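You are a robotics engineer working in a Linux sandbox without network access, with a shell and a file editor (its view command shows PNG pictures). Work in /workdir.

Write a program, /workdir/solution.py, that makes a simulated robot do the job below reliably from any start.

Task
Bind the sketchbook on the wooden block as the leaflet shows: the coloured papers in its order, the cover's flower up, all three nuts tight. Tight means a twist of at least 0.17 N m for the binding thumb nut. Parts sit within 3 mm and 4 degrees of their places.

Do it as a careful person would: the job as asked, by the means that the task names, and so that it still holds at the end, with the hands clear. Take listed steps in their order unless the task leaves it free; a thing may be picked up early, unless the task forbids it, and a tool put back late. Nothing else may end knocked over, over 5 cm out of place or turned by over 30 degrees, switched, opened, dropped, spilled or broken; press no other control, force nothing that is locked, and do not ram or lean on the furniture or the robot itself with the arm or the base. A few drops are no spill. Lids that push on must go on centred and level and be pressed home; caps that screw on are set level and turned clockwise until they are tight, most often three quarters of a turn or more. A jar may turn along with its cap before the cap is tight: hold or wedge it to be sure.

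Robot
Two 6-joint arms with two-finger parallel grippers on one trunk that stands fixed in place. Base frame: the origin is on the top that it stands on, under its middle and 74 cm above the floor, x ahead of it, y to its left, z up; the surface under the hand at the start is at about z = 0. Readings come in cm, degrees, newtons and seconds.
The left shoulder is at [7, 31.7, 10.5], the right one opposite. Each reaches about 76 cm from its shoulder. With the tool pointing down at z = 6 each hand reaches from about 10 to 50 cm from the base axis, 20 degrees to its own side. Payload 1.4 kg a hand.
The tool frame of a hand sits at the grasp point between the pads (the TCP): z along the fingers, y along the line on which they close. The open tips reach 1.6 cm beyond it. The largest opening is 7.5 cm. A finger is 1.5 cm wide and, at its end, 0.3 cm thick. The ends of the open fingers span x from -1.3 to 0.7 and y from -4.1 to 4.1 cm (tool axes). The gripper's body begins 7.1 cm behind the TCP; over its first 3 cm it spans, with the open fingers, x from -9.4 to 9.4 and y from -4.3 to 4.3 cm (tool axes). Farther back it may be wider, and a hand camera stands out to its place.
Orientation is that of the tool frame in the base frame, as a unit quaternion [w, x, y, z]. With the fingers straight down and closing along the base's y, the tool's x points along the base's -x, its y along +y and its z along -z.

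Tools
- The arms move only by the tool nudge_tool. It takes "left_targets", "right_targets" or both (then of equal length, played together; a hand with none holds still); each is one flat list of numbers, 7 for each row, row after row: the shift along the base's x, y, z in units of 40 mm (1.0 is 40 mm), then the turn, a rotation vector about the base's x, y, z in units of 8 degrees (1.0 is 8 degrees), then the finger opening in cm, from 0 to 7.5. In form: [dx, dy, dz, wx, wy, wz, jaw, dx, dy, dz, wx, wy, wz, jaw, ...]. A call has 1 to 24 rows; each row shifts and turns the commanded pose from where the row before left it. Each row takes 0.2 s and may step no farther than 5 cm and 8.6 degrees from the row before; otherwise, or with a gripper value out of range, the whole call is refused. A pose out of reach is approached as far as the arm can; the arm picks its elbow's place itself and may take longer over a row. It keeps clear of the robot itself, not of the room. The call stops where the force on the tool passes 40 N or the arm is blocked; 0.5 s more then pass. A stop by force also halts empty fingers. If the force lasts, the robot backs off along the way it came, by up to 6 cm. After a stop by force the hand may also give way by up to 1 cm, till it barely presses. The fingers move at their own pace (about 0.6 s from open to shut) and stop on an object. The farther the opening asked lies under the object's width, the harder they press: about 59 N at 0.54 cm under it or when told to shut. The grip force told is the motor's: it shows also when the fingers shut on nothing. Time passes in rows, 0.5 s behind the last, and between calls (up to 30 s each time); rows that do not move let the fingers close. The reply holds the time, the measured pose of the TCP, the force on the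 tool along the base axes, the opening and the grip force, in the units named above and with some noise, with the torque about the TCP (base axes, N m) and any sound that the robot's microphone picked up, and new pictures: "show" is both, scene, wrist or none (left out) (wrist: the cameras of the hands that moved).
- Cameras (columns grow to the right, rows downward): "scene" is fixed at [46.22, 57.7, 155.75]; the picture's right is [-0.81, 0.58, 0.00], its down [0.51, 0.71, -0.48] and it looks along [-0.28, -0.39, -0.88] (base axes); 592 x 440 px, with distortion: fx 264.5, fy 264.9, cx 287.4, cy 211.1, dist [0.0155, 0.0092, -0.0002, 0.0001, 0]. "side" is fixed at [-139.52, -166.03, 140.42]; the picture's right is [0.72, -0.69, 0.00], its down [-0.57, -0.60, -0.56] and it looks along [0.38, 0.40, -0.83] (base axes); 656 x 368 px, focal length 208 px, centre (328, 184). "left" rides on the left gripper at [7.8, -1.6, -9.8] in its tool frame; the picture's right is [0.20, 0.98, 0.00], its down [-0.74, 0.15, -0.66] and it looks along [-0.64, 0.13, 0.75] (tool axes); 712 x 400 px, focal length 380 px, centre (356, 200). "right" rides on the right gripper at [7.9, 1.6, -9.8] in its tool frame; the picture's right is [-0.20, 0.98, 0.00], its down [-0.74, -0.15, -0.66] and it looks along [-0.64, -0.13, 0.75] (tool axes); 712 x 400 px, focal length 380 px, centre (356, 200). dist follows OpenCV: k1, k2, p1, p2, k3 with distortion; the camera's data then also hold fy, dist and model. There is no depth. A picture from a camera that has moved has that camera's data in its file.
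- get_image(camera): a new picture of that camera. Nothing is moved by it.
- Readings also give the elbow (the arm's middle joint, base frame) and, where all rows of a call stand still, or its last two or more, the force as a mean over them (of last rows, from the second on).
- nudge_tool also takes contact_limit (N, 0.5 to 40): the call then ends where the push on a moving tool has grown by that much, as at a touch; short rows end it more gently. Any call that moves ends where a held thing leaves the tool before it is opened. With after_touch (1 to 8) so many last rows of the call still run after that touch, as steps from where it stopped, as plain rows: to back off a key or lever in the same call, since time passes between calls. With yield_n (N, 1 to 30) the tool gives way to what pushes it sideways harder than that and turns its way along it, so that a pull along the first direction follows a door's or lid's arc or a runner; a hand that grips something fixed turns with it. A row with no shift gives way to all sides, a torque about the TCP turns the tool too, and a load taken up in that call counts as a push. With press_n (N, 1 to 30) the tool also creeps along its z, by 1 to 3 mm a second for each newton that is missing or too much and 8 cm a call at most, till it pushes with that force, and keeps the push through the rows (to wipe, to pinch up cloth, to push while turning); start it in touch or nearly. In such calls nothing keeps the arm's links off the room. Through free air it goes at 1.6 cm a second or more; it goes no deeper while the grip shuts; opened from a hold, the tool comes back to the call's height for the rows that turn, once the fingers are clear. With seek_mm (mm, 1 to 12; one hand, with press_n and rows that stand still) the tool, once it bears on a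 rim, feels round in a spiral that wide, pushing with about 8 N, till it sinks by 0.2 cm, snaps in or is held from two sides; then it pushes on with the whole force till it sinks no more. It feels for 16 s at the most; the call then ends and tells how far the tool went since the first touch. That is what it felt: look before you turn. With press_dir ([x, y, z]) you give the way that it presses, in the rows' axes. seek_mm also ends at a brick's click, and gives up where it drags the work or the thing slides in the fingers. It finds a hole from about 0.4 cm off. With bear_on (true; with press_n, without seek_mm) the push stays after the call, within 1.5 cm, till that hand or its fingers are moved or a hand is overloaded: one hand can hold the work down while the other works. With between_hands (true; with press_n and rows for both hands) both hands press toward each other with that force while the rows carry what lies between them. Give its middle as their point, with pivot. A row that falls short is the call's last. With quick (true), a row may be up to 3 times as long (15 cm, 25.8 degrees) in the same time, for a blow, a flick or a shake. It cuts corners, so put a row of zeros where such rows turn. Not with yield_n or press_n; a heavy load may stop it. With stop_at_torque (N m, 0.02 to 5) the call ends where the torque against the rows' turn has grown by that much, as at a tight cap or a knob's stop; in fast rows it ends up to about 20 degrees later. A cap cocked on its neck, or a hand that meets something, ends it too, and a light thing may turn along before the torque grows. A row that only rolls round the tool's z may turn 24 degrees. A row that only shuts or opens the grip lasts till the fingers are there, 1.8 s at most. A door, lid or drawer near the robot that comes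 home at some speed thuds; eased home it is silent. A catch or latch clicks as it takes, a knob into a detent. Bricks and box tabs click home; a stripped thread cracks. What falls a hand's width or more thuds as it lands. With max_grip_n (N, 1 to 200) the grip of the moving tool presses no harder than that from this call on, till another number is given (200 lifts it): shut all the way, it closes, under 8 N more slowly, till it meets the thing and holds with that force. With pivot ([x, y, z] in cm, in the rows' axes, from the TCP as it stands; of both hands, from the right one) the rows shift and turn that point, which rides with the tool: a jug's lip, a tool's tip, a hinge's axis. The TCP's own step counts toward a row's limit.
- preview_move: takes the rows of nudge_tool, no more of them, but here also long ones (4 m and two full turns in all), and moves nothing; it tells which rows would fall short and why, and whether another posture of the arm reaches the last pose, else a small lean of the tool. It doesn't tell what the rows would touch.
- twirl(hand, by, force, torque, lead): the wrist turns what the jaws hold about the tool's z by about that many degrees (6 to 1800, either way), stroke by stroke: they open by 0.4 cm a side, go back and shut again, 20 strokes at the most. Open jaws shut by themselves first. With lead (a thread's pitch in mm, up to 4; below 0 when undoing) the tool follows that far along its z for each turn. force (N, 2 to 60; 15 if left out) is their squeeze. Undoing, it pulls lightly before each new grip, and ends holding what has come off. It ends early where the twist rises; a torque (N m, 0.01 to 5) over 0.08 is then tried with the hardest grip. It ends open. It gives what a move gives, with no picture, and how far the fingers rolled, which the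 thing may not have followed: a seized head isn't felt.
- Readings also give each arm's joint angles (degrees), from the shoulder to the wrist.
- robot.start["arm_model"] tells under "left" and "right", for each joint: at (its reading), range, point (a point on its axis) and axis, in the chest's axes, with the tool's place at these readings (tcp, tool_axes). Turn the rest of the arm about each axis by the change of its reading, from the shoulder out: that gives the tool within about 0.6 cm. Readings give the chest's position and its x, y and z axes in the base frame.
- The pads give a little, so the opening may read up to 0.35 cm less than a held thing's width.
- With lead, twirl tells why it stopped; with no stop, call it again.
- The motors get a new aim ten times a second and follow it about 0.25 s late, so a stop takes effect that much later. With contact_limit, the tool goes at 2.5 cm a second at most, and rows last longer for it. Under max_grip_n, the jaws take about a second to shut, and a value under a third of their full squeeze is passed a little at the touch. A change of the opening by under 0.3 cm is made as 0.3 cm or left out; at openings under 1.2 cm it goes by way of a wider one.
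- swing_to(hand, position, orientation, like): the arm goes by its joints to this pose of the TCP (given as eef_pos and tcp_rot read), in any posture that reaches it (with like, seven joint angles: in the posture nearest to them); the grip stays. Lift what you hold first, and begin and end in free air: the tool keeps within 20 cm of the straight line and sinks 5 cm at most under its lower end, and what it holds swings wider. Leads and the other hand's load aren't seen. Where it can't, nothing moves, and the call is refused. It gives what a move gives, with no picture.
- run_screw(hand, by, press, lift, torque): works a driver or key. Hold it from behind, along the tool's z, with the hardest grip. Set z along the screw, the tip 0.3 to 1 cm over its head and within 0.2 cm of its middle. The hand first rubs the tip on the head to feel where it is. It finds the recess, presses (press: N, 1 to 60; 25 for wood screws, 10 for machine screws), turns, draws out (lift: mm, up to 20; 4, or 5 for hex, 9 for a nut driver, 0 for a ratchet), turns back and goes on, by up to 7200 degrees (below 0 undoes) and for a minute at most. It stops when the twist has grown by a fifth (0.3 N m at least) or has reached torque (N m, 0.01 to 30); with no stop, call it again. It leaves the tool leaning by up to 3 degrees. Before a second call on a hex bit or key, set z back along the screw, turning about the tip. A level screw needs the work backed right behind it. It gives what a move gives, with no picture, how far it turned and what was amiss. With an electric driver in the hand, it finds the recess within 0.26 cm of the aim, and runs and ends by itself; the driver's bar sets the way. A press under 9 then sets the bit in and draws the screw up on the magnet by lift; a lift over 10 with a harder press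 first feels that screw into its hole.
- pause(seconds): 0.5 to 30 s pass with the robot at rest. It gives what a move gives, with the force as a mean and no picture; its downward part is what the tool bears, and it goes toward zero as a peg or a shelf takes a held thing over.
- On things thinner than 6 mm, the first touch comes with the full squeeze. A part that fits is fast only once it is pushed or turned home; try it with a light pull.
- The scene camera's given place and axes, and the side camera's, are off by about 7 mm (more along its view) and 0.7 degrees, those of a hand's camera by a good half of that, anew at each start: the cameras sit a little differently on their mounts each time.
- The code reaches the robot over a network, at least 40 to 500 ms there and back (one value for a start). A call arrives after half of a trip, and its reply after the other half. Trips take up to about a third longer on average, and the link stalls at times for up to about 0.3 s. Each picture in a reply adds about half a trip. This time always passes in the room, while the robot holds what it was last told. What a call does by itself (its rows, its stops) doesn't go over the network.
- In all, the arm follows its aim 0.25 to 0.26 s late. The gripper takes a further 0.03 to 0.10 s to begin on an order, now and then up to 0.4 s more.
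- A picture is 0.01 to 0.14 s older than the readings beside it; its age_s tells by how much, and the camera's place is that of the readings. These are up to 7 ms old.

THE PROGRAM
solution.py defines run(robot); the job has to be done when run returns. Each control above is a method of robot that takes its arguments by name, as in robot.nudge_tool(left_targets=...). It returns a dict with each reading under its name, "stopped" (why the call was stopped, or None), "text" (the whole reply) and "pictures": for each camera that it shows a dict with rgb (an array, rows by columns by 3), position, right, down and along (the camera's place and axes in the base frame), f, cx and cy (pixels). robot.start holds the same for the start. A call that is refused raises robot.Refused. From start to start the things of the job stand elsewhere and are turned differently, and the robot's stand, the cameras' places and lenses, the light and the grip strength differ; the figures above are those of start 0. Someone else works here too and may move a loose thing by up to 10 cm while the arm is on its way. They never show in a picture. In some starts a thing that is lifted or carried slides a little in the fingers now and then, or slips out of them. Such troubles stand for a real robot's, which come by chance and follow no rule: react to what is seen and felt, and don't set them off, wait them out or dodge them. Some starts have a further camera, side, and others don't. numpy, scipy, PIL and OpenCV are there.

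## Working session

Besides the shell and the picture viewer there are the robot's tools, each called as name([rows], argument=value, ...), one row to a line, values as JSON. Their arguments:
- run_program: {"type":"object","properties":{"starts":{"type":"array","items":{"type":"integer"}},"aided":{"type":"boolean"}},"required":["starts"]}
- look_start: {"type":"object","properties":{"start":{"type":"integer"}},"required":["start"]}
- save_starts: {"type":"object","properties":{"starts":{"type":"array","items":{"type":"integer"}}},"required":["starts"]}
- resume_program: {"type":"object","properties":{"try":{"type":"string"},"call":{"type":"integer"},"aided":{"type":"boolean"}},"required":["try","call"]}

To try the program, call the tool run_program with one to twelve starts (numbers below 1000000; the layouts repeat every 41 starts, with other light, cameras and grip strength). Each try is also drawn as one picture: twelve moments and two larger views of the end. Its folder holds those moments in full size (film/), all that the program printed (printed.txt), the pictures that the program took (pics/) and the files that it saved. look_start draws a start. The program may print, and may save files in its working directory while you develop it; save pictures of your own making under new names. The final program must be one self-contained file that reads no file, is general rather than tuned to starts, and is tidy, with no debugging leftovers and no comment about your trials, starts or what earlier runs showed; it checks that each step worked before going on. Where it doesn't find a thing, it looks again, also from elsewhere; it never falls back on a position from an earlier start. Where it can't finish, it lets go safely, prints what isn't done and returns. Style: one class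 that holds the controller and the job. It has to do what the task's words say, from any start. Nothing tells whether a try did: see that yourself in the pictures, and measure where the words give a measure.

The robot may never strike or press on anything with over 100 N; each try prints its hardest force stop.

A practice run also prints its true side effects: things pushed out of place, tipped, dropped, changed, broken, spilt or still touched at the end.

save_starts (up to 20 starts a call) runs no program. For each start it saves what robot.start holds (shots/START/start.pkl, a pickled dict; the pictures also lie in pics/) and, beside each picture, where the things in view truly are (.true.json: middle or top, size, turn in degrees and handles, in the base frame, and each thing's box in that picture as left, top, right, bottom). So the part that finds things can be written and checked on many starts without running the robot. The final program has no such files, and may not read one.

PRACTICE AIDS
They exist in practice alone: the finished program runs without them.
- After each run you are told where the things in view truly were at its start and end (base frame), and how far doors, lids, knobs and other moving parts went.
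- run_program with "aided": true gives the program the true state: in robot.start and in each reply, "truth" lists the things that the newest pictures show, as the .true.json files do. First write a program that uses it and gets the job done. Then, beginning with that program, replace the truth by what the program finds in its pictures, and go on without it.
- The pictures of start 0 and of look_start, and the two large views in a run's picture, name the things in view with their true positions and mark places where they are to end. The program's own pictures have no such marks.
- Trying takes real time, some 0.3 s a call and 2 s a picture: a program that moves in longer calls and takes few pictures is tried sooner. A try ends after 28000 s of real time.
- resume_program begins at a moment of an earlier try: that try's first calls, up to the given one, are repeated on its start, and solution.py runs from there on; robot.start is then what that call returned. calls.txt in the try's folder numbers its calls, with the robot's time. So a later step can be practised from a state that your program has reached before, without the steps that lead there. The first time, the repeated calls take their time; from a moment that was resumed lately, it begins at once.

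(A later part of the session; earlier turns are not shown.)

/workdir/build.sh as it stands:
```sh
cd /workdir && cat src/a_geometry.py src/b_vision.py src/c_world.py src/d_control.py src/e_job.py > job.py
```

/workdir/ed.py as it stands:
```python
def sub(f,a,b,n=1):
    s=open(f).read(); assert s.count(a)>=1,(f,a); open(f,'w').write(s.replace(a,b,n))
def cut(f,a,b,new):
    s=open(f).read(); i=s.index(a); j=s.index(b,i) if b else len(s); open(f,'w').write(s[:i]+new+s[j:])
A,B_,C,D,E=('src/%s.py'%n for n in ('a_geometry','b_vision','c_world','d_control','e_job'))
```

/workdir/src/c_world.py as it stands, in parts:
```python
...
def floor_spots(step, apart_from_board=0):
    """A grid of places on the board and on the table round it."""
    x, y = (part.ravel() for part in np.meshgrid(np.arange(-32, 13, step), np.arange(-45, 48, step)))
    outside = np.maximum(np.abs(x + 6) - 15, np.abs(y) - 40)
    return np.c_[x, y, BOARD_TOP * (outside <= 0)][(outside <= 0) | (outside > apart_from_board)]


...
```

```bash
cd /workdir && cat src/d_control.py; cat rp.py devrun.py
```

```text
class Binder:
    """Drives both arms by sight and does the job."""

    class Failed(Exception):
        """A step could not be done."""

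    class Short(Failed):
        """An arm could not follow its rows."""

    def __init__(self, robot):
        self.robot = robot
        self.state = robot.start
        self.opening = {hand: WIDEST for hand in FOOT}
        # Per arm: its foot in the work frame, joint offsets, joint give per N m, and its camera's mount.
        self.prior = {hand: np.r_[np.add(FOOT[hand], (-38, -36, 0)), np.zeros(9), 0, 0.03, 0.03, 0.7, 0.6, 0.6,
                                  np.zeros(6)] for hand in FOOT}
        self.doubt = {hand: np.r_[5, 5, 0.7, np.array([1.2, 1.2, 3]) * DEG, 0.01, 1.5, 1.5, 4, 3, 3,
                                  0.01, 0.15, 0.15, 0.6, 0.6, 0.8, 0.25, 0.25, 0.5, [0.3 * DEG] * 3] for hand in FOOT}
        self.model = {hand: self.prior[hand].copy() for hand in FOOT}
        self.covariance = {hand: np.diag(self.doubt[hand] ** 2) for hand in FOOT}
        self.trim = {hand: np.eye(4) for hand in FOOT}
        self.sightings = {hand: [] for hand in FOOT}
        self.mounts = {hand: [] for hand in FOOT}
        self.shapes = {"board": board_shape(), "block": BLOCK, "bar": BAR, "strip": STRIP}
        self.shapes.update({name: NUT for name in NUTS})
        self.shapes.update({name: sheet_shape(thickness(name)) for name in ORDER})
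        self.slots = {name: slot_pose(*slot) for name, slot in zip(ORDER, SLOTS)}
        self.poses = {"board": np.eye(4), "block": np.eye(4), "strip": STRIP_REST, **self.slots}
        self.held = {}
        self.held_width = {}
        self.last_seen = {}
        self.misses = Counter()
        self.tumbled = set()
        self.threaded = []
        self.under_sheet = False
        self.random = np.random.default_rng(0)

    # Where the arms are.

    def reading(self, hand):
        """The TCP's pose as the motors tell it, from the arm's foot."""
        w, x, y, z = self.state[hand + "_tcp_rot"]
        return motion(np.r_[np.subtract(self.state[hand + "_eef_pos"], FOOT[hand]),
                            Rotation.from_quat([x, y, z, w]).as_rotvec()])

    @staticmethod
    def picture_pose(picture):
        return axes(picture["right"], picture["down"], picture["along"], picture["position"])

    def joints(self, hand):
        return joints_for(self.reading(hand))

    @staticmethod
    def true_links(model, joints):
        return motion(model[:6]) @ link_frames(joints + model[6:12] + model[12:18] * gravity_torques(joints))

    def true_camera(self, hand, model, joints):
        return self.true_links(model, joints)[..., 6, :, :] @ MOUNT[hand] @ motion(model[18:])

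    def tool(self, hand):
        """The TCP's true pose in the work frame."""
        return self.trim[hand] @ self.true_links(self.model[hand], self.joints(hand))[6]

    def solve(self, hand, pose):
        """The joint readings at which the TCP truly has this pose, or each of these poses."""
        model = self.model[hand]
        joints = true = joints_for(inverse(self.trim[hand] @ motion(model[:6])) @ np.asarray(pose))
        for _ in range(2):
            joints = true - model[6:12] - model[12:18] * gravity_torques(np.nan_to_num(joints))
        return joints

    def calibrate(self, hand):
        """Refits the arm's model to all its sightings of the board and of its own fingers."""
        joints, cameras, weights = (np.array(part) for part in zip(*self.sightings[hand]))

        def misses(model):
            errors = (weights @ gap(self.true_camera(hand, model, joints), cameras)[..., None])[..., 0]
            errors /= (1 + (errors ** 2).sum(1, keepdims=True) / 20) ** 0.25
            return np.concatenate([errors.ravel(), (model - self.prior[hand]) / self.doubt[hand]]
                                  + [weight @ (model[18:] - mount) for mount, weight in self.mounts[hand]])

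        result = least_squares(misses, self.model[hand], x_scale=self.doubt[hand], max_nfev=8)
        self.model[hand] = result.x
        self.covariance[hand] = inverse(result.jac.T @ result.jac)

    # What is where.

    def pose_of(self, name):
        for hand, (held, in_hand) in self.held.items():
            if held == name:
                return self.tool(hand) @ in_hand
        return self.poses[name]

    def scene(self, without=()):
        names = list(self.poses) + [name for name, _ in self.held.values()]
        return [part for name in dict.fromkeys(names) if name not in without
                for part in placed(self.pose_of(name), self.shapes[name])]

    def balls(self, hand, joints, opening, load=None, told=False):
        """Centres and radii of balls that cover an arm and a load: as they truly lie, or as the motors tell it."""
        links = self.true_links(self.model[hand], joints)
        links = shift(*FOOT[hand]) @ link_frames(joints) if told else self.trim[hand] @ links
        on_hand = hand_balls(hand, opening)
        if load:
            on_hand = np.vstack([on_hand, shape_balls(placed(load[1], self.shapes[load[0]]))])
        centres = [carry(links[:, link], [place]) for link, place, _ in ARM_BALLS]
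        return (np.concatenate(centres + [carry(links[:, 6], on_hand[:, :3])], 1),
                np.r_[[radius for _, _, radius in ARM_BALLS], on_hand[:, 3]])

    def clearance(self, hand, joints, opening=None, load=None, without=(), extra=(), facing=None):
        """For rows of joint angles, the least distance of the arm from the things and from the robot itself."""
        opening = self.opening[hand] if opening is None else opening
        facing = self.joints(OTHER[hand]) if facing is None else np.array(facing, float)
        things = self.scene(tuple(without) + ((load[0],) if load else ())) + KEEP_OUT + list(extra)
        return np.minimum(self.room_among(things, hand, joints, opening, load, facing, told=False),
                          self.room_among([], hand, joints, opening, None, facing, told=True) - 0.45)

    def room_among(self, things, hand, joints, opening, load, facing, told):
        centres, radii = self.balls(hand, joints, opening, load, told)
        theirs, their_radii = self.balls(OTHER[hand], facing[None], self.opening[OTHER[hand]], None, told)
        feet = {side: shift(*FOOT[side]) if told else motion(self.model[side][:6]) for side in FOOT}
        things = things + placed(feet[hand] @ shift(*-np.array(FOOT[hand])), MAST)
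        things += placed(feet[LEFT], ARM_BASE) + placed(feet[RIGHT], ARM_BASE)
        points = centres.reshape(-1, 3)
        free = np.minimum(distances(things, points), (cdist(points, theirs[0]) - their_radii).min(1))
        free = (free.reshape(len(joints), -1) - radii)[:, len(FOOT_BALLS):]
        inner, outer = slice(len(FOOT_BALLS + UPPER_BALLS)), slice(len(ARM_BALLS), None)
        own = norm(centres[:, outer, None] - centres[:, None, inner], axis=-1) - radii[outer, None] - radii[inner]
        return np.minimum(free.min(1), own.min((1, 2)))

    # Looking.

    def snap(self, hand):
        """A view from a hand's camera, placed by the arm's model."""
        picture = self.robot.get_image(camera=hand)["pictures"][hand]
        read = shift(*-np.array(FOOT[hand])) @ self.picture_pose(picture) @ inverse(MOUNT[hand])
        view = SimpleNamespace(
            hand=hand, joints=joints_for(read), rgb=picture["rgb"], focal=picture["f"], distances=None,
            centre=np.array([picture["cx"], picture["cy"]]) - 0.5, opening=self.state[hand + "_width"],
            image=cv2.GaussianBlur(picture["rgb"].astype(np.float32), (0, 0), 0.6))
        view.camera = self.trim[hand] @ self.true_camera(hand, self.model[hand], view.joints)
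        self.mask_hands(view)
        return view

    def mask_hands(self, view):
        hand, other = view.hand, OTHER[view.hand]
        covered = np.zeros(view.rgb.shape[:2], np.uint8)
        into = inverse(MOUNT[hand] @ motion(self.model[hand][18:]))
        for hull in hand_hulls(view.opening):
            cv2.fillConvexPoly(covered, cv2.convexHull(np.int32(pixels(view, carry(into, hull)))), 1)
        centres, radii = self.balls(other, self.joints(other)[None], self.opening[other])
        for centre, radius in zip(carry(inverse(view.camera), centres[0]), radii):
            if centre[2] > max(radius, 0.5 * norm(centre)):
                size = (radius + 0.5) * view.focal * norm(centre) / centre[2] ** 2
                cv2.circle(covered, tuple(int(k) for k in pixels(view, centre)), int(size), 1, -1)
        covered[[0, -1]] = covered[:, [0, -1]] = 1
        view.free = 1 - cv2.dilate(covered, np.ones((7, 7), np.uint8))
        view.distances = None

    def sight_fingers(self, view):
        """Finds the camera's mount from the outline of the open fingers."""
        mount = MOUNT[view.hand]
        own = SimpleNamespace(**{**vars(view), "camera": mount, "distances": None,
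                                 "free": np.pad(np.ones_like(view.free)[5:-5, 5:-5], 5)})
        fit = fit_pose([own], finger_edges(view.opening), np.eye(4), np.r_[0.4, 0.3, 0.45, [0.3 * DEG] * 3],
                       pivot=mount[:3, 3], step=0.15, tries=3000)
        if fit.share > 0.88:
            to_camera = np.kron(np.eye(2), mount[:3, :3].T)
            weight = self.weight(to_camera @ fit.information @ to_camera.T, spread(0.03, 0.05))
            self.mounts[view.hand].append((gap(np.eye(4), inverse(mount) @ inverse(fit.pose) @ mount), weight))
            self.model[view.hand][18:] = np.median([seen for seen, _ in self.mounts[view.hand]], 0)
            self.mask_hands(view)

    @staticmethod
    def weight(information, floor):
        """Whitening matrix of a fit's pose, with allowance for model errors."""
        covariance = 9 * inverse(information + np.diag(spread(20, 50) ** -2)) + np.diag(floor ** 2)
        return inverse(np.linalg.cholesky(covariance))

    def locate(self, view):
        """Finds the view's camera from the edges of the board and its things, and learns from it."""
        hand, model = view.hand, self.model[view.hand]
        camera = self.true_camera(hand, model, view.joints)
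        nudged = [self.true_camera(hand, model + step, view.joints) for step in np.diag(self.doubt[hand] * 1e-3)]
        slopes = gap(camera, np.array(nudged)).T / (self.doubt[hand] * 1e-3)
        doubt = 1.5 * slopes @ self.covariance[hand] @ slopes.T + np.diag(spread(0.12, 0.25) ** 2)
        carried = [name for name, _ in self.held.values()]
        fixed = self.scene(carried)
        in_front = [part for name in carried for part in placed(self.pose_of(name), self.shapes[name])]
        view.camera = camera
        vague = np.sqrt(np.trace(doubt[:3, :3]) + 900 * np.trace(doubt[3:, 3:]))
        for widen, tries in ((1, 0), (3, 4000))[int(vague > 0.5):] if vague < 1.5 else ((1, 40000),):
            fit = fit_pose([view], fixed, np.eye(4), widen * doubt, in_front, camera[:3, 3], 0.5, tries,
                           (12, 8, 5, 3, 2) if tries else (6, 4, 3, 2))
            view.located = fit.share > (0.6 if vague < 1.5 else 0.72) and fit.matched > 60
            if view.located:
                break
        if vague < 1 and tries and fit.share < 0.75 and self.follow_board(view, fixed, in_front, fit.share):
            return self.locate(view)
        if view.located:
            view.camera = inverse(fit.pose) @ camera
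            kept = [seen for seen in self.sightings[hand] if np.abs(seen[0] - view.joints).max() > 3]
            weight = self.weight(fit.information, spread(0.07, 0.15))
            self.sightings[hand] = kept + [(view.joints, view.camera, weight)]
            self.calibrate(hand)
        self.trim[hand] = view.camera @ inverse(self.true_camera(hand, self.model[hand], view.joints))
        return fit

    def follow_board(self, view, fixed, in_front, share):
        """Where the board has plainly been pushed along the table, moves the arms' feet in its frame."""
        fit = fit_pose([view], fixed, np.eye(4), spread((3, 3, 0.15), (0.2, 0.2, 4)), in_front, (-6, 0, 0), 0.5, 20000,
                       (12, 8, 5, 3, 2))
        if fit.share < max(0.75, share + 0.15) or fit.matched < 200 or close(np.eye(4), fit.pose, 0.5, 1):
            return False
        for hand in FOOT:
            for model in (self.model[hand], self.prior[hand]):
                model[:6] = gap(np.eye(4), inverse(fit.pose) @ motion(model[:6]))
            self.sightings[hand] = [(joints, inverse(fit.pose) @ camera, weight)
                                    for joints, camera, weight in self.sightings[hand]]
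        return True

    def look(self, hand):
        view = self.snap(hand)
        if len(self.mounts[hand]) < 4 and view.opening > WIDEST - 0.2:
            self.sight_fingers(view)
        self.locate(view)
        return view

    def sight(self, views, name, doubt, shape=None, expected=None, tries=0, **options):
        """Fits one thing's pose near where it is expected."""
        fit = partial(fit_pose, views, shape or self.shapes[name], self.pose_of(name) if expected is None else expected,
                      doubt, self.scene([name]), **{"step": 0.25, **options})
        near = fit()
        if not tries:
            return near
        searched = fit(tries=tries)
        return searched if searched.share > near.share + 0.02 else near

    def sight_nut(self, views, name, along, tilt, shape=None, expected=None, **options):
        """Fits a resting nut both ways up, and gives the fit that explains more of the edges."""
        fits = []
        for over in (0, 180):
            pose = (self.poses[name] if expected is None else expected) @ turn(x=over)
            into = np.kron(np.eye(2), pose[:3, :3].T)
            doubt = np.diag(spread(along, (tilt, tilt, 0.01 + 8 * norm(pose[:2, 2]))) ** 2)
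            fits.append(self.sight(views, name, into @ doubt @ into.T, shape, pose, **options))
        return max(fits, key=lambda fit: fit.matched * (2.5 - 1.5 / max(fit.share, 0.1)))

    # Moving.

    @staticmethod
    def targets(hand, steps, opening):
        rows = [np.r_[step[:3] / 4, step[3:] / DEG / 8, opening] for step in steps]
        return {hand + "_targets": np.concatenate(rows).tolist()}

    def meets_itself(self, joints, opening):
        """Asks the robot whether the left arm, coming from above, would meet it in one of these postures."""
        start = self.joints(LEFT)
        corners = [start, *np.where([1, 0, 0, 0, 1, 1], [start, joints[0]], PARKED[LEFT]), joints[0]]
        way = np.vstack([np.linspace(a, b, 5, endpoint=False) for a, b in zip(corners, corners[1:])] + [joints])
        tools = link_frames(way)[:, 6]
        tools[-len(joints):, :2, 3] *= 0.975
        with suppress(self.robot.Refused):
            text = self.robot.preview_move(**self.targets(LEFT, gap(tools[:-1], tools[1:]), opening))["text"]
            short = re.search(r"(\d+) \(row \d+: the arm would meet", text)
            return bool(short) and int(short[1]) >= len(way) - len(joints)
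< truncated lines 267-279 >
...Failed("the %s arm was stopped: %s" % (hand, self.state["stopped"]))
                return False
            if "out of reach" in self.state["text"]:
                raise self.Short("the %s arm fell short" % hand)
        return True

    def step(self, hand, change, pace=1.5, **options):
        """Moves by a shift and a rotation vector, at pace cm a row."""
        count = int(max(norm(change[:3]) / pace, norm(change[3:]) / DEG / min(4 * pace, 7))) + 1
        return self.play(hand, [change / count] * count, **options)

    def way_to(self, hand, pose):
        joints = self.solve(hand, pose)
        if np.isnan(joints).any():
            raise self.Failed("a pose is out of reach")
        return gap(self.reading(hand), link_frames(joints)[6])

    def line(self, hand, pose, pace=1.5, within=0.12, corrections=3, **options):
        """Goes straight to a pose, then makes up for the sag until it is within so many cm."""
        if not self.step(hand, self.way_to(hand, pose), pace, **options):
            return False
        for _ in range(corrections):
            rest = self.way_to(hand, pose)
            if norm(rest[:3]) < within and norm(rest[3:]) < 3.5 * within * DEG:
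                break
            if not self.step(hand, rest, pace, **options):
                return False
        return True

    def route(self, hand, goal, wanted):
        """Corners of a clear path in joint space."""
        start, load, margin = self.joints(hand), self.held.get(hand), wanted
        ends = self.clearance(hand, np.array([start, goal]), load=load) - 0.25

        def clear(a, b):
            count = int(np.abs(b - a).max() / 2.5) + 2
            along = self.random.permutation(np.linspace(a, b, count))
            for joints in np.array_split(along, count // 6 + 1):
                away = np.abs(joints[:, None] - [start, goal]).max(-1)
                if (self.clearance(hand, joints, load=load) < np.minimum(margin, (ends + away / 12).min(1))).any():
                    return False
            return True

        if clear(start, goal):
            return [start, goal]
        reached = {0: [start], 1: [goal]}
        for attempt in range(600):
            margin = wanted * np.clip(1.5 - attempt / 240, 0.25, 1)
            middle = start + (goal - start) * self.random.uniform(0, 1) + [0, -10, -5, 0, 0, 0]
            via = np.clip(middle + self.random.normal(0, 8 + attempt % 200 / 8, 6), LOWEST + 9, HIGHEST - 9)
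            if not supple(via) or self.clearance(hand, via[None], load=load)[0] < margin:
                continue
            sides = [side for side in reached if clear(reached[side][0], via)]
            if len(sides) == 2:
                return [start, via, goal]
            for side in sides:
                for other in reached[1 - side][1:][-3:]:
                    if clear(via, other):
                        return [start, other, via, goal] if side else [start, via, other, goal]
                reached[side].append(via)
        raise self.Failed("no clear way for the %s arm" % hand)

    def swing(self, hand, goal, pace=3.5):
        """Goes round everything to these joint angles; takes a wider way where the arm falls short."""
        self.trim[hand] = np.eye(4)
        for margin in (2.0, 3.5, 5.0):
            corners, steps = self.route(hand, np.array(goal, float), margin), []
            for a, b in zip(corners, corners[1:]):
                fine = link_frames(np.linspace(a, b, 21))[:, 6]
                moves = gap(fine[:-1], fine[1:])
                count = int(20 * max(norm(moves[:, :3], axis=1).max() / pace,
                                     norm(moves[:, 3:], axis=1).max() / DEG / (2 * pace))) + 1
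                tools = link_frames(np.linspace(a, b, count + 1))[:, 6]
                steps += list(gap(tools[:-1], tools[1:]))
            with suppress(self.Short):
                return self.play(hand, steps)
        raise self.Failed("the %s arm did not get to its place" % hand)

    def parked(self, hand):
        return np.abs(self.joints(hand) - PARKED[hand]).max() < 4

    def park(self, hand):
        if not self.parked(hand):
            self.swing(hand, PARKED[hand])

    def through(self, hand, poses, pace=1.5, **options):
        """Goes through these poses in one go, starting from the first, where the hand is taken to be."""
        joints = self.solve(hand, poses)
        if np.isnan(joints).any():
            raise self.Failed("a pose is out of reach")
        readings, steps = link_frames(joints)[:, 6], []
        for change in gap(readings[:-1], readings[1:]):
            count = int(max(norm(change[:3]) / pace, norm(change[3:]) / DEG / 8.3)) + 1
            steps += [change / count] * count
        return self.play(hand, steps, **options)

    def back_off(self, hand, by, pace=1.5):
        self.step(hand, np.r_[-by * self.tool(hand)[:3, 2], 0, 0, 0], pace)

    def lift(self, hand, by, pace=0.8, **options):
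        return self.step(hand, np.array([0, 0, by, 0, 0, 0.0]), pace, **options)

    def travel(self, hand, pose, pace=3.5, within=0.3):
        """Goes round everything to this pose."""
        self.trim[hand] = np.eye(4)
        goal = self.solve(hand, pose)
        if joint_room(goal) < 0:
            raise self.Failed("a pose is out of reach")
        self.swing(hand, goal, pace)
        rest = self.way_to(hand, pose)
        if norm(rest[:3]) > within or norm(rest[3:]) > 3.5 * within * DEG:
            self.line(hand, pose, within=within)

    def jaws(self, hand, opening, **options):
        """Sets the opening and gives the one that was reached."""
        self.opening[hand] = opening
        with suppress(self.Short):
            self.play(hand, [np.zeros(6)] * 2, **options)
        return self.state[hand + "_width"]
from devtools import *
import json,sys,os,time
class Fk(Fake):
    class Refused(Exception): pass
    def preview_move(s,**k): return {'text':''}
class Replay(Binder):
    def pic(s,n):
        f=glob.glob('runs/%s/pics/%03d_*.png'%(s.run,n))[0]; d=json.load(open(f[:-3]+'json')); d['rgb']=cv2.imread(f)[:,:,::-1].copy(); return d
    def see(s,n,w=7.49,quiet=False):
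        s.state['left_width']=w; s.robot.pic=s.pic(n); v=s.snap(LEFT)
        if len(s.mounts[LEFT])<4 and w>7: s.sight_fingers(v)
        c=v.camera; f=s.locate(v); v.n=n
        if not quiet: print(n,'%.2f %d'%(f.share,f.matched),v.located,f6(gap(c,v.camera)))
        s.at(LEFT,v.joints); return v
    def at(s,hand,j):
        T=link_frames(np.array(j,float))[6]; x,y,z,w=Rotation.from_matrix(T[:3,:3]).as_quat()
        s.state[hand+'_eef_pos']=T[:3,3]+FOOT[hand]; s.state[hand+'_tcp_rot']=[w,x,y,z]
    @classmethod
    def make(c,run):
        f='rp_%s.pkl'%run; s=c(Fk({'left_width':7.49,'right_width':1})); s.run=run
        if os.path.exists(f):
            shapes=s.shapes; s.__dict__.update(pickle.load(open(f,'rb'))); s.shapes=shapes; return s
        s.at(RIGHT,PARKED[RIGHT]); s.opening[RIGHT]=1
        ns=sorted(int(os.path.basename(p).split('_')[0]) for p in glob.glob('runs/%s/pics/*_left.png'%run))
        V=[s.see(n,quiet=True) for n in ns if n][:12] if 0 else [s.see(n,quiet=True) for n in [k for k in ns if k][:12]]
        s.detect(NUTS,V); s.model[RIGHT][:2]=s.model[LEFT][:2]-[0,60]; s.poses['bar']=SEAT
        pickle.dump({k:v for k,v in vars(s).items() if k!='robot'},open(f,'wb')); return s
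    def stacked(s,k,strip=False):
        for n in ORDER[:k]: s.poses.pop(n,None)
        top=BLOCK_TOP+sum(map(thickness,ORDER[:k]))
        s.poses['stack']=shift(-2.1,0,(BLOCK_TOP+top)/2); s.shapes['stack']=sheet_shape(top-BLOCK_TOP)
        if strip: s.poses['strip']=shift(2.7,0,9.75)
def tile(s,v,name,pose,shape=None,r=40,step=.12):
    im=overlay(v,shape or s.shapes[name],pose,s.scene([name]),s=4,step=step,mask=False); c=(project(v,pose[None,:3,3])[0]*4).astype(int); r*=4
    im=cv2.copyMakeBorder(im,r,r,r,r,0); return cv2.resize(im[c[1]:c[1]+2*r,c[0]:c[0]+2*r],(280,280))
def sheet(ims,cols=5,f='m.png'):
    ims=ims+[ims[0]*0]*(-len(ims)%cols); cv2.imwrite(f,np.vstack([np.hstack(ims[i:i+cols]) for i in range(0,len(ims),cols)]))
import sys,pickle,time,os,traceback
from devtools import *
def gs(g): return '(%.1f %.1f a%.0f f%d)'%(g[0,3],g[1,3],np.degrees(np.arctan2(g[1,2],g[0,2])),g[2,1]<0)
class Abort(Exception): pass
class Proxy:
    cap=2800
    def __init__(s,robot,n=0):
        s.r=robot; s.start=robot.start; s.Refused=robot.Refused; s.n=n; s.truth={}; s.f=open('dev.log','w'); s.upd(robot.start); s.t=0
    def upd(s,r):
        if r.get('truth'): s.last=r['truth']
    def log(s,*a): print('%3d'%s.n,*a,file=s.f,flush=True)
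    def __getattr__(s,k):
        fn=getattr(s.r,k)
        def call(**kw):
            try: r=fn(**kw)
            except Exception as e: s.log('REFUSED',k,e); raise
            s.n+=k!='preview_move'; s.upd(r); s.t=r.get('t',s.t)
            extra=[l for l in r.get('text','').split('\n') if l and not l.startswith(('t:','left_','right_','chest','head','stops so far','stopped in','left joints allow','right joints allow'))] if k not in('get_image','preview_move') else []
            if r.get('stopped') or extra: s.log('  !!',k,r.get('stopped'),extra)
            if s.t>getattr(s,'cap',2300): raise Abort('time')
            return r
        return call
class Dev(Binder):
    def log(s,*a): s.robot.log(*a)
    def tr(s,name):
        key={'bar':'post bar','strip':'spine strip','block':'binding block'}.get(name,'binding thumb nut' if 'nut' in name else name+' block' if 'paper' in name else name)
        return [t for t in getattr(s.robot,'last',[]) if t['name']==key]
    def B(s):
        if not hasattr(s,'_B'): t=s.tr('block')[0]['centre']; s._B=np.array([t[0],t[1],0])
        return s._B
    def trs(s,name):
        try: return ' truth '+' '.join('%s y%.0f t%.0f'%(np.array(t['centre'])-s.B(),t['yaw'],t['tilt']) for t in s.tr(name)) if s.tr(name) else ''
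        except Exception: return ''
    def snap(s,hand):
        v=super().snap(hand); v.n=s.robot.n; s.keep(v); return v
    def keep(s,v):
        os.makedirs('views',exist_ok=True)
        pickle.dump(dict(view={k:x for k,x in vars(v).items() if k not in('image','distances','rgb','free')},poses={n:s.pose_of(n) for n in list(s.poses)+[h[0] for h in s.held.values()]},model=s.model[v.hand],truth=getattr(s.robot,'last',None),free=np.packbits(v.free)),open('views/%04d.pkl'%v.n,'wb'))
    def locate(s,v):
        c=v.camera; f=super().locate(v); s.log('locate',v.hand,'%.2f %d'%(f.share,f.matched),'' if v.located else 'NO',f6(gap(c,v.camera))); s.keep(v); return f
    def sight(s,views,name,doubt,shape=None,expected=None,**kw):
        if getattr(s,'quiet',0): return super().sight(views,name,doubt,shape,expected,**kw)
        e=s.pose_of(name) if expected is None else expected; f=super().sight(views,name,doubt,shape,expected,**kw); v=views[-1]
        s.log('sight',name,'%.2f %d'%(f.share,f.matched),'at',f6(gap(np.eye(4),f.pose)),'d',f6(gap(e,f.pose))+s.trs(name)); s.keep(v)
        os.makedirs('ov',exist_ok=True); im=overlay(v,shape or s.shapes[name],f.pose,s.scene([name]),s=2,step=.3); cv2.imwrite('ov/%04d_%s.jpg'%(v.n,name.replace(' ','_')),im); return f
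    def detect(s,names,views):
        s.quiet=1; t=time.process_time(); super().detect(names,views); s.quiet=0
        s.log('detect',len(views),'%.0fs'%(time.process_time()-t),[(n,f6(gap(np.eye(4),s.poses[n])) if n in s.poses else None) for n in names],s.trs(names[0]))
    def detect_sheet(s,name,views):
        s.quiet=1; t=time.process_time(); super().detect_sheet(name,views); s.quiet=0
        s.log('detect',name,len(views),'%.0fs'%(time.process_time()-t),f6(gap(np.eye(4),s.poses[name])) if name in s.poses else None,s.trs(name))
    def choose_pinch(s,name):
        r=super().choose_pinch(name); s.log('PINCH',*((r[0],gs(r[1]),'pitch %.0f'%(norm(gap(r[1],r[2])[3:])/DEG)) if r else [None])); return r
    def plan_pass(s,name,giver):
        r=super().plan_pass(name,giver); s.log('PASS',giver,gs(inverse(s.held[giver][1])),'to',gs(r[1]),'at',f6(gap(np.eye(4),r[0]))); return r
    def meets_itself(s,j,o):
        r=super().meets_itself(j,o); r and s.log('MEETS',j[0].round()); return r
    def shove(s,n):
        t=time.process_time(); s.log('SHOVE',n); r=super().shove(n); s.log('SHOVED',r,'%.0fs'%(time.process_time()-t)); return r
    def follow_board(s,*a):
        r=super().follow_board(*a); r and s.log('BOARD MOVED'); return r
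    def attempt(s,step):
        def logged():
            try: return step()
            except s.Failed as e:
                s.log('TROUBLE',e); s.nt=getattr(s,'nt',0)+1
                if s.nt>9: raise Abort('troubles')
                raise
        super().attempt(logged); s.mark(getattr(step,'args',[getattr(step,'__name__','')])[0])
    def through(s,h,P,*a,**k):
        r=super().through(h,P,*a,**k); s.log(' through',h,len(P),'err',f6(gap(P[-1],s.tool(h))),s.stat(h),'g',s.state[h+'_gripper_force']); return r
    def stat(s,h): return 'F%s T%s w%.2f'%(np.round(s.state[h+'_contact_force'],0),np.array(s.state[h+'_ft_torque']),s.state[h+'_width'])
    def line(s,h,pose,*a,**k):
        s.inl=1; r=super().line(h,pose,*a,**k); s.inl=0; s.log(' line',h,pose[:3,3],'err',f6(gap(pose,s.tool(h))),s.stat(h),'room %.0f'%joint_room(s.joints(h))); return r
    def step(s,h,c,*a,**k):
        t=s.tool(h); r=super().step(h,c,*a,**k)
        if not getattr(s,'inl',0): s.log(' step',h,f6(c),'went',f6(gap(t,s.tool(h))),s.stat(h))
        return r
    def route(s,h,g,*a,**k):
        t=time.time(); r=super().route(h,g,*a,**k); s.log(' route',h,len(r)-2,'vias to',g.round(),'%.1fs'%(time.time()-t)); return r
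    def jaws(s,h,o,**k):
        r=super().jaws(h,o,**k); s.log(' jaws',h,o,s.stat(h),'g',s.state[h+'_gripper_force']); return r
    def mark(s,tag):
        s.log('MARK',tag,'t',s.robot.t)
        pickle.dump({k:v for k,v in vars(s).items() if k!='robot'},open('state_%d.pkl'%s.robot.n,'wb'))
    @classmethod
    def resume(c,robot,run,n):
        s=c.__new__(c); s.__dict__.update(pickle.load(open('/workdir/runs/%s/state_%d.pkl'%(run,n),'rb'))); s.robot=Proxy(robot,n)
        for k,x in (('misses',Counter()),('under_sheet',False),('tumbled',set())): s.__dict__.setdefault(k,x)
        if 'left_eef_pos' in robot.start: s.state=robot.start
        return s
def which(robot):
    """the 019 run with this layout"""
    import json
    for r in (82,83,84,85,87,88,89,90,91,92,93):
        if json.load(open('/workdir/runs/019_start%d/pics/000_left.json'%r))['position']==[round(float(x),2) for x in robot.start['pictures']['left']['position']]: return r
def after_survey(cls,robot):
    r=which(robot); s=cls.resume(robot,'019_start%d'%r,39); s.robot.n=0; s.start=r
    s.state=robot.start; s.opening={h:WIDEST for h in FOOT}
    with suppress(s.Short): s.lift(LEFT,4,pace=1.5)
    with suppress(s.Short): s.step(RIGHT,np.array([-2.0,0,3.0,0,0,0]))
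    s.swing(LEFT,PARKED[LEFT]); s.swing(RIGHT,PARKED[RIGHT]); s.robot.get_image(camera='scene'); s.B()
    return s
```

```bash
cd /workdir && sed -n 262,282p src/d_control.py; cat q12.py; cat lg.py pm.py full_stub.py; ls runs/035_start146 runs/035_start147; cat runs/035_start147/printed.txt; cat runs/035_start146/printed.txt; cat runs/035_start149/printed.txt
```

```text
        tools[-len(joints):, :2, 3] *= 0.975
        with suppress(self.robot.Refused):
            text = self.robot.preview_move(**self.targets(LEFT, gap(tools[:-1], tools[1:]), opening))["text"]
            short = re.search(r"(\d+) \(row \d+: the arm would meet", text)
            return bool(short) and int(short[1]) >= len(way) - len(joints)
        return False

    def play(self, hand, steps, **options):
        """Sends rows of shifts and turns; tells whether all of them ran."""
        for first in range(0, len(steps), 24):
            rows = self.targets(hand, steps[first:first + 24], self.opening[hand])
            self.state = self.robot.nudge_tool(**rows, **options)
            if hand in self.held and (self.state[hand + "_width"] < self.held_width[hand] / 2
                                      or "left the tool" in self.state["text"]):
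                raise self.lose(hand)
            if self.state["stopped"]:
                if not {"contact_limit", "stop_at_torque"} & set(options):
                    raise self.Failed("the %s arm was stopped: %s" % (hand, self.state["stopped"]))
                return False
            if "out of reach" in self.state["text"]:
                raise self.Short("the %s arm fell short" % hand)
from rp import *
class R(Replay):
    def sight_nut(s,views,name,*a,**k):
        f=super().sight_nut(views,name,*a,**k); s.F.append((f,len(views),max(abs(slant(v,f.pose)-90) for v in views))); return f
for run in sys.argv[1:]:
    s=R(Fk({'left_width':7.49,'right_width':1})); s.run=run; s.F=[]
    s.at(RIGHT,[0,25,73,82,0,0]); s.opening[RIGHT]=7.5
    ns=sorted(int(os.path.basename(p).split('_')[0]) for p in glob.glob('runs/%s/pics/*_left.png'%run))
    V=[s.see(n,quiet=True) for n in [k for k in ns if k][:12]]
    t=time.time(); s.detect(['bar'],V); s.detect(NUTS,V); out=[]; seen=[]
    for f,k,sl in sorted(s.F,key=lambda f:-f[0].share):
        if f.share>.66 and f.matched>20*min(k,3) and all(norm(f.pose[:3,3]-p)>1.5 for p in seen):
            seen.append(f.pose[:3,3]); out.append('%.2f/%d/%dv(%.0f %.0f %.1f t%.0f s%.0f)'%(f.share,f.matched,k,*f.pose[:3,3],np.degrees(np.arccos(f.pose[2,2])),sl))
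    print(run[4:],'%.0fs'%(time.time()-t),[int(np.degrees(np.arccos(s.poses[n][2,2]))) for n in NUTS if n in s.poses],' '.join(out[:5]),flush=True)
import sys,re
run,a,b=sys.argv[1],int(sys.argv[2]),int(sys.argv[3]); w=int(sys.argv[4]) if len(sys.argv)>4 else 230
for l in open('runs/%s/dev.log'%run):
    try: n=int(l[:4].split()[0])
    except Exception: continue
    l=re.sub(r'''["'](left|right) joints allow[^]]*\]["']''','',l.rstrip())
    if a<=n<=b and not l.endswith('None []'): print(re.sub(r'  +',' ',l)[:w])
import sys,glob,cv2,numpy as np
run=sys.argv[1]; ns=sys.argv[2].split(','); cols=int(sys.argv[3]) if len(sys.argv)>3 else 3
w=1425//cols; h=w*400//712; ims=[]
for n in ns:
    f=glob.glob('runs/%s/pics/%03d_*.png'%(run,int(n)))[0]; im=cv2.resize(cv2.imread(f),(w,h),interpolation=cv2.INTER_AREA); cv2.putText(im,n,(5,20),0,.7,(0,0,255),2); ims.append(im)
ims+=[ims[0]*0]*(-len(ims)%cols)
cv2.imwrite('m.png',np.vstack([np.hstack(ims[i:i+cols]) for i in range(0,len(ims),cols)]))
import sys; sys.path.insert(0,'/workdir')
from devrun import *
def run(robot):
    s=Dev(Proxy(robot))
    try: s.work()
    except Exception: traceback.print_exc(limit=-3,file=sys.stdout)
runs/035_start146:
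calls.txt
film
film.png
pics
printed.txt
solution.py

runs/035_start147:
calls.txt
film
film.png
pics
printed.txt
solution.py
Trouble: the pink paper slipped out of the left hand.
Trouble: there is no way to grasp the pink paper.
Trouble: there is no way to grasp the pink paper.
Trouble: there is no way to grasp the pink paper.
Trouble: there is no way to grasp the pink paper.
Trouble: there is no way to grasp the pink paper.
Trouble: there is no way to grasp the pink paper.
Trouble: there is no way to grasp the pink paper.
Stopped, as there is no way to grasp the pink paper. Not done: pink paper, blue paper, green paper, brown paper, front cover, spine strip, nut 1, running down nut 1, nut 2, running down nut 2, nut 3, running down nut 3, tightening nut 1, tightening nut 2, tightening nut 3.
Trouble: the nut 3 slipped out of the left hand.
Trouble: the nut 3 does not run down.
Trouble: the nut 3 does not run down.
Trouble: the nut 3 does not run down.
Trouble: the nut 3 does not run down.
Trouble: the nut 3 does not run down.
Trouble: the nut 3 does not run down.
Trouble: the nut 3 does not run down.
Trouble: the nut 3 does not run down.
Stopped, as the nut 3 does not run down. Not done: running down nut 3, tightening nut 1, tightening nut 2, tightening nut 3.
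Trouble: the bar slipped out of the left hand.
Trouble: the strip slipped out of the left hand.
Trouble: the nut 1 slipped out of the left hand.
Trouble: the nut 1 was not found.
Trouble: the nut 1 was not found.
Trouble: the nut 1 was not found.
Trouble: the nut 1 was not found.
Trouble: the nut 1 was not found.
Trouble: the nut 1 was not found.
Trouble: the nut 1 was not found.
Stopped, as the nut 1 was not found. Not done: nut 1, running down nut 1, nut 2, running down nut 2, nut 3, running down nut 3, tightening nut 1, tightening nut 2, tightening nut 3.
```

```bash
cd /workdir && cat src/b_vision.py
```

```text
def supple(joints):
    """Which postures are far from those in which two of the joints line up."""
    in_plane = np.nan_to_num(joints) * [0, 1, 1, 1, 1, 1]
    return (link_frames(in_plane)[..., 4, 0, 3] > 9) & (np.abs(in_plane[..., 4]) < 60)


# Shapes are lists of primitives: (kind, pose, size).

def box(centre, size):
    return "box", shift(*centre), np.array(size) / 2


def rod(centre, radius, height):
    return "rod", shift(*centre), np.array([radius, radius, height / 2])


def hub(centre, radius, height):
    """A short rod under a wider one, which hides it from above."""
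    return "hub", shift(*centre), np.array([radius, radius, height / 2])


def ring(centre, radius):
    return "ring", shift(*centre), np.array([radius, radius, 0])


def stroke(start, end):
    return "stroke", shift(*start), np.array(end) - start


def placed(pose, shape):
    return [(kind, pose @ own, size) for kind, own, size in shape]


def outline(shape, eye, step):
    """Points on the edges that face the eye, and the edges' directions there."""
    points, directions = [], []
    for kind, pose, size in shape:
        local = (eye - pose[:3, 3]) @ pose[:3, :3]
        lines, circles, near_end = [], [], np.copysign(size[2], local[2])
        if kind == "hub" and local[2] > 0.35 * norm(local):
            continue
        if kind == "stroke":
            lines.append((size / 2, size / 2))
        elif kind == "box":
            for axis in np.flatnonzero(size > 0.3):
                for a, b in ((1, 1), (1, -1), (-1, 1), (-1, -1)):
                    side = np.roll([0, a, b], axis)
                    if (side * local > size).any():
                        lines.append((side * size, np.eye(3)[axis] * size))
        else:
            circles.append((near_end, 0, np.pi))
        if kind in ("rod", "hub") and size[2]:
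            facing = np.arctan2(local[1], local[0])
            half = np.arccos(min(1, size[0] / (norm(local[:2]) + 1e-9)))
            if half > 0:
                circles.append((-near_end, facing, half))
                lines += [(size * [np.cos(a), np.sin(a), 0], size * [0, 0, 1])
                          for a in (facing - half, facing + half)]
        for middle, half in lines:
            count = int(np.clip(2 * norm(half) / step, 1, 60 / step))
            t = (np.arange(count)[:, None] + 0.5) / count * 2 - 1
            points.append(carry(pose, middle + t * half))
            directions.append(np.tile(pose[:3, :3] @ half / norm(half), (count, 1)))
        for height, middle, half in circles:
            count = int(max(2 * half * size[0] / step, 4 * half, 1))
            a = middle + ((np.arange(count) + 0.5) / count * 2 - 1) * half
            points.append(carry(pose, np.c_[size[0] * np.cos(a), size[0] * np.sin(a), height + 0 * a]))
            directions.append(np.c_[-np.sin(a), np.cos(a), 0 * a] @ pose[:3, :3].T)
    return np.vstack(points), np.vstack(directions)


def solids(shape):
    """The boxes and rods of a shape as stacks of inverse poses and half sizes."""
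    kept = [(inverse(pose), size) for kind, pose, size in shape if kind in ("box", "rod")]
    return np.array([k[0] for k in kept]).reshape(-1, 4, 4), np.array([k[1] for k in kept]).reshape(-1, 1, 3)


def hidden(shape, eye, points):
    """Which points lie behind the shape's boxes and rods."""
    slim = [(kind, pose, size * [0.7, 0.7, 1] if kind == "rod" else size) for kind, pose, size in shape]
    into, half = solids(slim)
    start = carry(into, eye[None])
    ray = carry(into, points) - start + 1e-9
    half = half - np.minimum(0.1, 0.25 * half)
    near, far = (-half - start) / ray, (half - start) / ray
    enter, leave = np.minimum(near, far).max(-1), np.maximum(near, far).min(-1)
    return ((enter < leave) & (enter < 1) & (leave > 0)).any(0)


def distances(shape, points):
    """Signed distance of each point from the nearest of the shape's boxes and rods."""
    into, half = solids(shape)
    over = np.abs(carry(into, points)) - half
    return (norm(np.maximum(over, 0), axis=-1) + np.minimum(over.max(-1), 0)).min(0, initial=99)


# Fitting shapes to the edges in pictures. A view holds a picture and its camera's pose.

INDEPENDENT_EDGES = 40  # neighbouring edge points share their errors, so a fit counts as this many at most


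def pixels(view, local):
    return local[..., :2] / np.maximum(local[..., 2:], 0.5) * view.focal + view.centre


def project(view, points):
    return pixels(view, carry(inverse(view.camera), points))


def lookup(image, spots):
    flat = spots.reshape(-1, spots.shape[-2], 2).astype(np.float32)
    values = cv2.remap(image, flat, None, cv2.INTER_LINEAR, borderMode=cv2.BORDER_REPLICATE)
    return values.reshape(spots.shape[:-1] + image.shape[2:])


def in_sight(view, points):
    """Which points are in the picture and not behind a hand."""
    spots = np.round(project(view, points)).astype(int)
    height, width = view.free.shape
    return view.free[spots[..., 1].clip(0, height - 1), spots[..., 0].clip(0, width - 1)] > 0


def slant(view, pose):
    """The angle between a pose's z axis and the line from it to the camera."""
    eye = carry(inverse(pose), view.camera[:3, 3])
    return np.arccos(eye[2] / norm(eye)) / DEG


def seen_edges(view, shape, pose, others, step, framed=True):
    eye = view.camera[:3, 3]
    points, directions = outline(shape, carry(inverse(pose), eye), step)
    world = carry(pose, points)
    keep = in_sight(view, world) if framed else np.ones(len(points), bool)
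    keep[keep] = ~hidden(placed(pose, shape) + others, eye, world[keep])
    return points[keep], directions[keep]


def edge_geometry(view, pose, points, directions, pivot):
    """Pixels and normals of model edges, and how they shift with a small motion about the pivot."""
    into = inverse(view.camera) @ pose
    local = carry(into, points)
    spots = pixels(view, local)
    along = pixels(view, local + 0.01 * directions @ into[:3, :3].T) - spots
    normals = along[:, ::-1] * [-1, 1] / (norm(along, axis=1)[:, None] + 1e-12)
    depth = np.maximum(local[:, 2:], 0.5)
    slope = np.c_[normals, -(normals * local[:, :2] / depth).sum(1)] * view.focal / depth @ into[:3, :3]
    return spots, normals, np.c_[slope, np.cross(points - pivot, slope)]


def nearby_edges(view, spots, normals, reach):
    """Offsets and weights of the three strongest edges along each normal."""
    across, along = np.arange(-reach - 2, reach + 2.1, 0.5), np.arange(-2, 2.1, 1)
    grid = (spots[:, None, None] + along[:, None, None] * (normals[:, ::-1] * [1, -1])[:, None, None]
            + across[:, None] * normals[:, None, None])
    profile = lookup(view.image, grid).mean(1)
    rise = profile[:, 3:] - profile[:, :-3]
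    slope = norm(rise, axis=2)
    contrast = norm(rise / (profile[:, 3:] + profile[:, :-3] + 50) * 2, axis=2)[:, 1:-1]
    before, here, after = slope[:, :-2], slope[:, 1:-1], slope[:, 2:]
    peaks = np.where((here >= before) & (here > after), contrast, 0)
    offsets = across[1:-4] + 0.75 + 0.25 * (before - after) / np.minimum(before - 2 * here + after, -1e-6)
    best = np.argsort(-peaks, 1)[:, :3]
    weights = np.clip((np.take_along_axis(peaks, best, 1) - 0.03) / 0.1, 0, 1)
    return np.take_along_axis(offsets, best, 1), weights


def edge_distances(view, known=np.nan):
    """For eight directions, each pixel's distance from an edge that runs that way and is not a known one."""
    if view.distances is None:
        smooth = cv2.GaussianBlur(view.image, (0, 0), 0.8)
        dx, dy = cv2.Sobel(smooth, -1, 1, 0) / 8, cv2.Sobel(smooth, -1, 0, 1) / 8
        grain = np.percentile(np.hypot(dx, dy).max(2), 25)
        dx, dy = (slope / np.maximum(smooth + 25, 130 * grain) for slope in (dx, dy))
        angle = np.arctan2(2 * (dx * dy).sum(2), (dx * dx - dy * dy).sum(2)) / 2 + np.pi / 2
        edges = cv2.Canny((dx * 2000).astype(np.int16), (dy * 2000).astype(np.int16), 35, 60, L2gradient=True)
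        edges = (edges > 0) & (view.free > 0) & ~(np.abs(np.sin(angle - known)) < 0.25)
        view.distances = np.array([
            cv2.distanceTransform(np.uint8(~(edges & (np.abs(np.sin(angle - k * np.pi / 8)) < 0.3))), cv2.DIST_L2, 3)
            for k in range(8)]).clip(0, 60).astype(np.uint8)
    return view.distances


def unexplained(view, shape):
    """A copy of the view whose edges leave out those of the shape."""
    spots, normals, _ = edge_geometry(view, np.eye(4), *seen_edges(view, shape, np.eye(4), [], 0.25), 0)
    known = np.full(view.free.shape, np.nan, np.float32)
    for (column, row), (x, y) in zip(np.round(spots), normals):
        cv2.circle(known, (int(column), int(row)), 3, float(np.arctan2(x, -y)), -1)
    copy = SimpleNamespace(**{**vars(view), "distances": None})
    edge_distances(copy, known)
    return copy


def edge_cells(view, poses, points, directions):
    """For each pose, the direction, row and column of the model's edge points in the picture."""
    into = (inverse(view.camera) @ poses).astype(np.float32)
    spots = pixels(view, carry(into, points.astype(np.float32)))
    along = pixels(view, carry(into, (points + 0.1 * directions).astype(np.float32))) - spots
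    return (np.round(np.arctan2(along[..., 1], along[..., 0]) * 8 / np.pi).astype(int) % 8,
            np.round(spots[..., 1]).clip(0, view.free.shape[0] - 1).astype(int),
            np.round(spots[..., 0]).clip(0, view.free.shape[1] - 1).astype(int))


def edge_score(view, poses, points, directions, width):
    """For each pose, how well the model's points fall on edges that run their way."""
    way, row, column = edge_cells(view, poses, points, directions)
    near = np.maximum(0, 1 - edge_distances(view)[way, row, column] / width)
    return ((near - 0.3) * (view.free[row, column] > 0)).sum(-1)


def about(pivot, x):
    return shift(*pivot) @ motion(x) @ shift(*-pivot)


def search_pose(views, shape, pose, covariance, others, pivot, step, count):
    """The best of many poses drawn round the expected one, narrowed down in rounds."""
    random = np.random.default_rng(0)
    models, slopes = [], []
    for view in views:
        points, directions = seen_edges(view, shape, pose, others, step, framed=False)
        spots, _, slope = edge_geometry(view, pose, points, directions, pivot)
        leeway = 2 * np.sqrt(((slope @ covariance) * slope).sum(1))[:, None]
        near = np.flatnonzero((np.abs(spots - view.centre) < view.centre + np.minimum(leeway, 120)).all(1))
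        near = random.permutation(near)[:300]
        models.append((view, points[near], directions[near]))
        slopes.append(slope[near])
    slopes = np.vstack(slopes)
    if len(slopes) < 8:
        return pose
    tries = random.multivariate_normal(np.zeros(6), covariance, count)
    for width in (16, 11, 8, 6, 4):
        score = np.concatenate([sum(edge_score(view, pose @ about(pivot, part), points, directions, width)
                                    for view, points, directions in models)
                                for part in np.array_split(tries, len(tries) // 1000 + 1)])
        best = tries[np.argsort(-score)[:count // 200 + 8]]
        jitter = inverse(inverse(covariance) + slopes.T @ slopes / len(slopes) / (0.17 * width) ** 2)
        tries = np.repeat(best, 40, 0) + random.multivariate_normal(np.zeros(6), jitter, 40 * len(best))
        tries[::40] = best
    return pose @ about(pivot, best[0])


def search_anywhere(views, shape, poses):
    """Narrows poses from all over down to the few, well apart, whose edges stand out most in the views."""
    random = np.random.default_rng(0)
    points, directions = outline(shape, np.array([0, 0, 40.0]), 3.5)
    rounds = (22, 1500, 1), (16, 600, 0.7), (11, 300, 0.45), (8, 150, 0.3), (5, 150, 0.15), (4, 999, 0)
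    for width, keep, jitter in rounds:
        score = np.zeros(len(poses))
        for view in views:
            near = np.maximum(0, 1 - edge_distances(view) / np.float32(width))
            worth = np.array([(plane - cv2.blur(plane, (61, 61)) - 0.1) * view.free for plane in near])
            score += np.concatenate([worth[edge_cells(view, part, points, directions)].sum(-1)
                                     for part in np.array_split(poses, len(poses) // 2000 + 1)])
        poses = poses[np.argsort(-score)]
        _, firsts = np.unique(np.round(gap(np.eye(4), poses[:20 * keep]) / spread(jitter + 0.1, 9 * jitter + 1)),
                              return_index=True, axis=0)
        poses = poses[np.sort(firsts)[:keep]]
        if jitter:
            steps = random.normal(0, spread(jitter, 7 * jitter), (keep, 40, 6)) * (np.arange(40) > 0)[:, None]
            poses = (poses[:, None] @ motion(steps)).reshape(-1, 4, 4)
    return apart(poses, 6)


def apart(poses, count):
    """The first few of these poses that are at different places."""
    kept = []
    for pose in poses:
        if len(kept) < count and all(norm(pose[:3, 3] - other[:3, 3]) > 1.5 for other in kept):
            kept.append(pose)
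    return kept


def fit_pose(views, shape, expected, doubt, others=(), pivot=(0, 0, 0), step=0.4, tries=0,
             reaches=(6, 4, 3, 2)):
    """Fits a shape's pose to the edges in the views.

    doubt is the spread or covariance of the expected pose, in the shape's axes and about the pivot.
    Gives the pose, its information matrix, and the number and share of edge points that matched.
    """
    covariance = np.diag(doubt ** 2) if doubt.ndim == 1 else doubt
    pivot, others, prior = np.array(pivot, float), list(others), inverse(covariance)
    pose = search_pose(views, shape, expected, covariance, others, pivot, step, tries) if tries else expected
    for reach in reaches:
        matches = []
        for view in views:
            points, directions = seen_edges(view, shape, pose, others, step)
            if len(points):
                spots, normals, _ = edge_geometry(view, pose, points, directions, pivot)
                offsets, weights = nearby_edges(view, spots, normals, reach)
                matches.append((view, points, directions, spots, normals, offsets, weights))
        if not matches:
            return SimpleNamespace(pose=pose, information=np.zeros((6, 6)), matched=0, share=0)
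        for round_ in range(6):
            scale = max(0.5, reach / (1.5 + 0.7 * round_))
            information, pull, trust = np.zeros((6, 6)), np.zeros(6), []
            for view, points, directions, spots, normals, offsets, weights in matches:
                now, _, slope = edge_geometry(view, pose, points, directions, pivot)
                misses = offsets - ((now - spots) * normals).sum(1)[:, None]
                votes = weights * np.exp(-0.5 * (misses / scale) ** 2)
                votes /= votes.sum(1)[:, None] + 0.1
                information += slope.T @ (slope * votes.sum(1)[:, None]) / scale ** 2
                pull += slope.T @ (votes * misses).sum(1) / scale ** 2
                trust.append(votes.sum(1))
            moved = gap(np.eye(4), shift(*-pivot) @ inverse(expected) @ pose @ shift(*pivot))
            worth = 1 / (1 + sum(part.sum() for part in trust) / INDEPENDENT_EDGES)
            pose = pose @ about(pivot, np.linalg.solve(worth * information + prior, worth * pull - prior @ moved))
    good = np.concatenate(trust) > 0.5
    return SimpleNamespace(pose=pose, information=information, matched=good.sum(), share=good.mean())
```

```bash
cd /workdir && python3 - <<'E'
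from ed import *
sub(C,"np.meshgrid(np.arange(-32, 13, step), np.arange(-45, 48, step)))","np.meshgrid(np.arange(-32, 9, step), np.arange(-45, 48, step)))")
E
sh build.sh; python3 q12.py 031_start135 031_start128 035_start145 & python3 pm.py 035_start147 399,401,403,405,407,409 3; wait; grep -n "" runs/035_start147/calls.txt | sed -n 385,412p
```

```text
start135 19s [54, 0, 0] 0.95/273/5v(-22 15 1.1 t55 s39) 0.93/162/3v(-26 4 0.5 t1 s76) 0.92/344/7v(3 13 1.5 t5 s70)
start128 19s [0, 0, 0] 0.98/175/3v(-20 -32 1.5 t3 s70) 0.97/199/4v(-18 -6 1.5 t3 s61) 0.95/321/7v(3 13 1.5 t3 s75)
start145 18s [0, 0] 0.99/175/3v(-13 -4 1.5 t3 s78) 0.98/154/3v(-25 1 0.6 t2 s75)
385:385 556.3 s nudge_tool
386:386 556.4 s get_image
387:387 562.0 s nudge_tool
388:388 565.2 s nudge_tool
389:389 565.3 s get_image
390:390 579.7 s nudge_tool
391:391 585.2 s nudge_tool
392:392 587.8 s nudge_tool
393:393 587.8 s get_image
394:394 593.5 s nudge_tool
395:395 595.4 s nudge_tool
396:396 595.5 s get_image
397:397 601.1 s nudge_tool
398:398 602.5 s nudge_tool
399:399 602.6 s get_image
400:400 608.4 s nudge_tool
401:401 610.2 s nudge_tool
402:402 610.3 s get_image
403:403 622.9 s preview_move
404:404 623.0 s preview_move
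405:405 624.0 s nudge_tool
406:406 629.5 s nudge_tool
407:407 631.3 s nudge_tool
408:408 631.4 s get_image
409:409 634.2 s nudge_tool
410:410 634.2 s get_image
411:411 639.9 s nudge_tool
412:412 643.3 s nudge_toolTraceback (most recent call last):
  File "/workdir/pm.py", line 5, in <module>
    f=glob.glob('runs/%s/pics/%03d_*.png'%(run,int(n)))[0]; im=cv2.resize(cv2.imread(f),(w,h),interpolation=cv2.INTER_AREA); cv2.putText(im,n,(5,20),0,.7,(0,0,255),2); ims.append(im)
      ~~~~~~~~~~~~~~~~~~~~~~~~~~~~~~~~~~~~~~~~~~~~~~~~~^^^
IndexError: list index out of range
```

```bash
cd /workdir && ls runs/035_start147/pics | awk -F_ '$1>370 && $1<450' | tr '\n' ' '; sed -n 370,384p runs/035_start147/calls.txt
```

```text
371_left.json 371_left.png 374_left.json 374_left.png 383_left.json 383_left.png 385_left.json 385_left.png 388_left.json 388_left.png 392_left.json 392_left.png 397_left.json 397_left.png 399_left.json 399_left.png 401_left.json 401_left.png 405_left.json 405_left.png 409_left.json 409_left.png 412_left.json 412_left.png 415_left.json 415_left.png 417_left.json 417_left.png 423_left.json 423_left.png 425_left.json 425_left.png 427_left.json 427_left.png 430_left.json 430_left.png 435_left.json 435_left.png 438_left.json 438_left.png 441_left.json 441_left.png 444_left.json 444_left.png 370 520.1 s get_image
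371 522.1 s nudge_tool
372 522.1 s get_image
373 527.8 s nudge_tool
374 530.4 s nudge_tool
375 530.5 s get_image
376 533.9 s nudge_tool
377 533.9 s get_image
378 546.7 s preview_move
379 546.8 s preview_move
380 547.8 s nudge_tool
381 552.0 s nudge_tool
382 552.1 s get_image
383 553.7 s nudge_tool
384 553.7 s get_image
```

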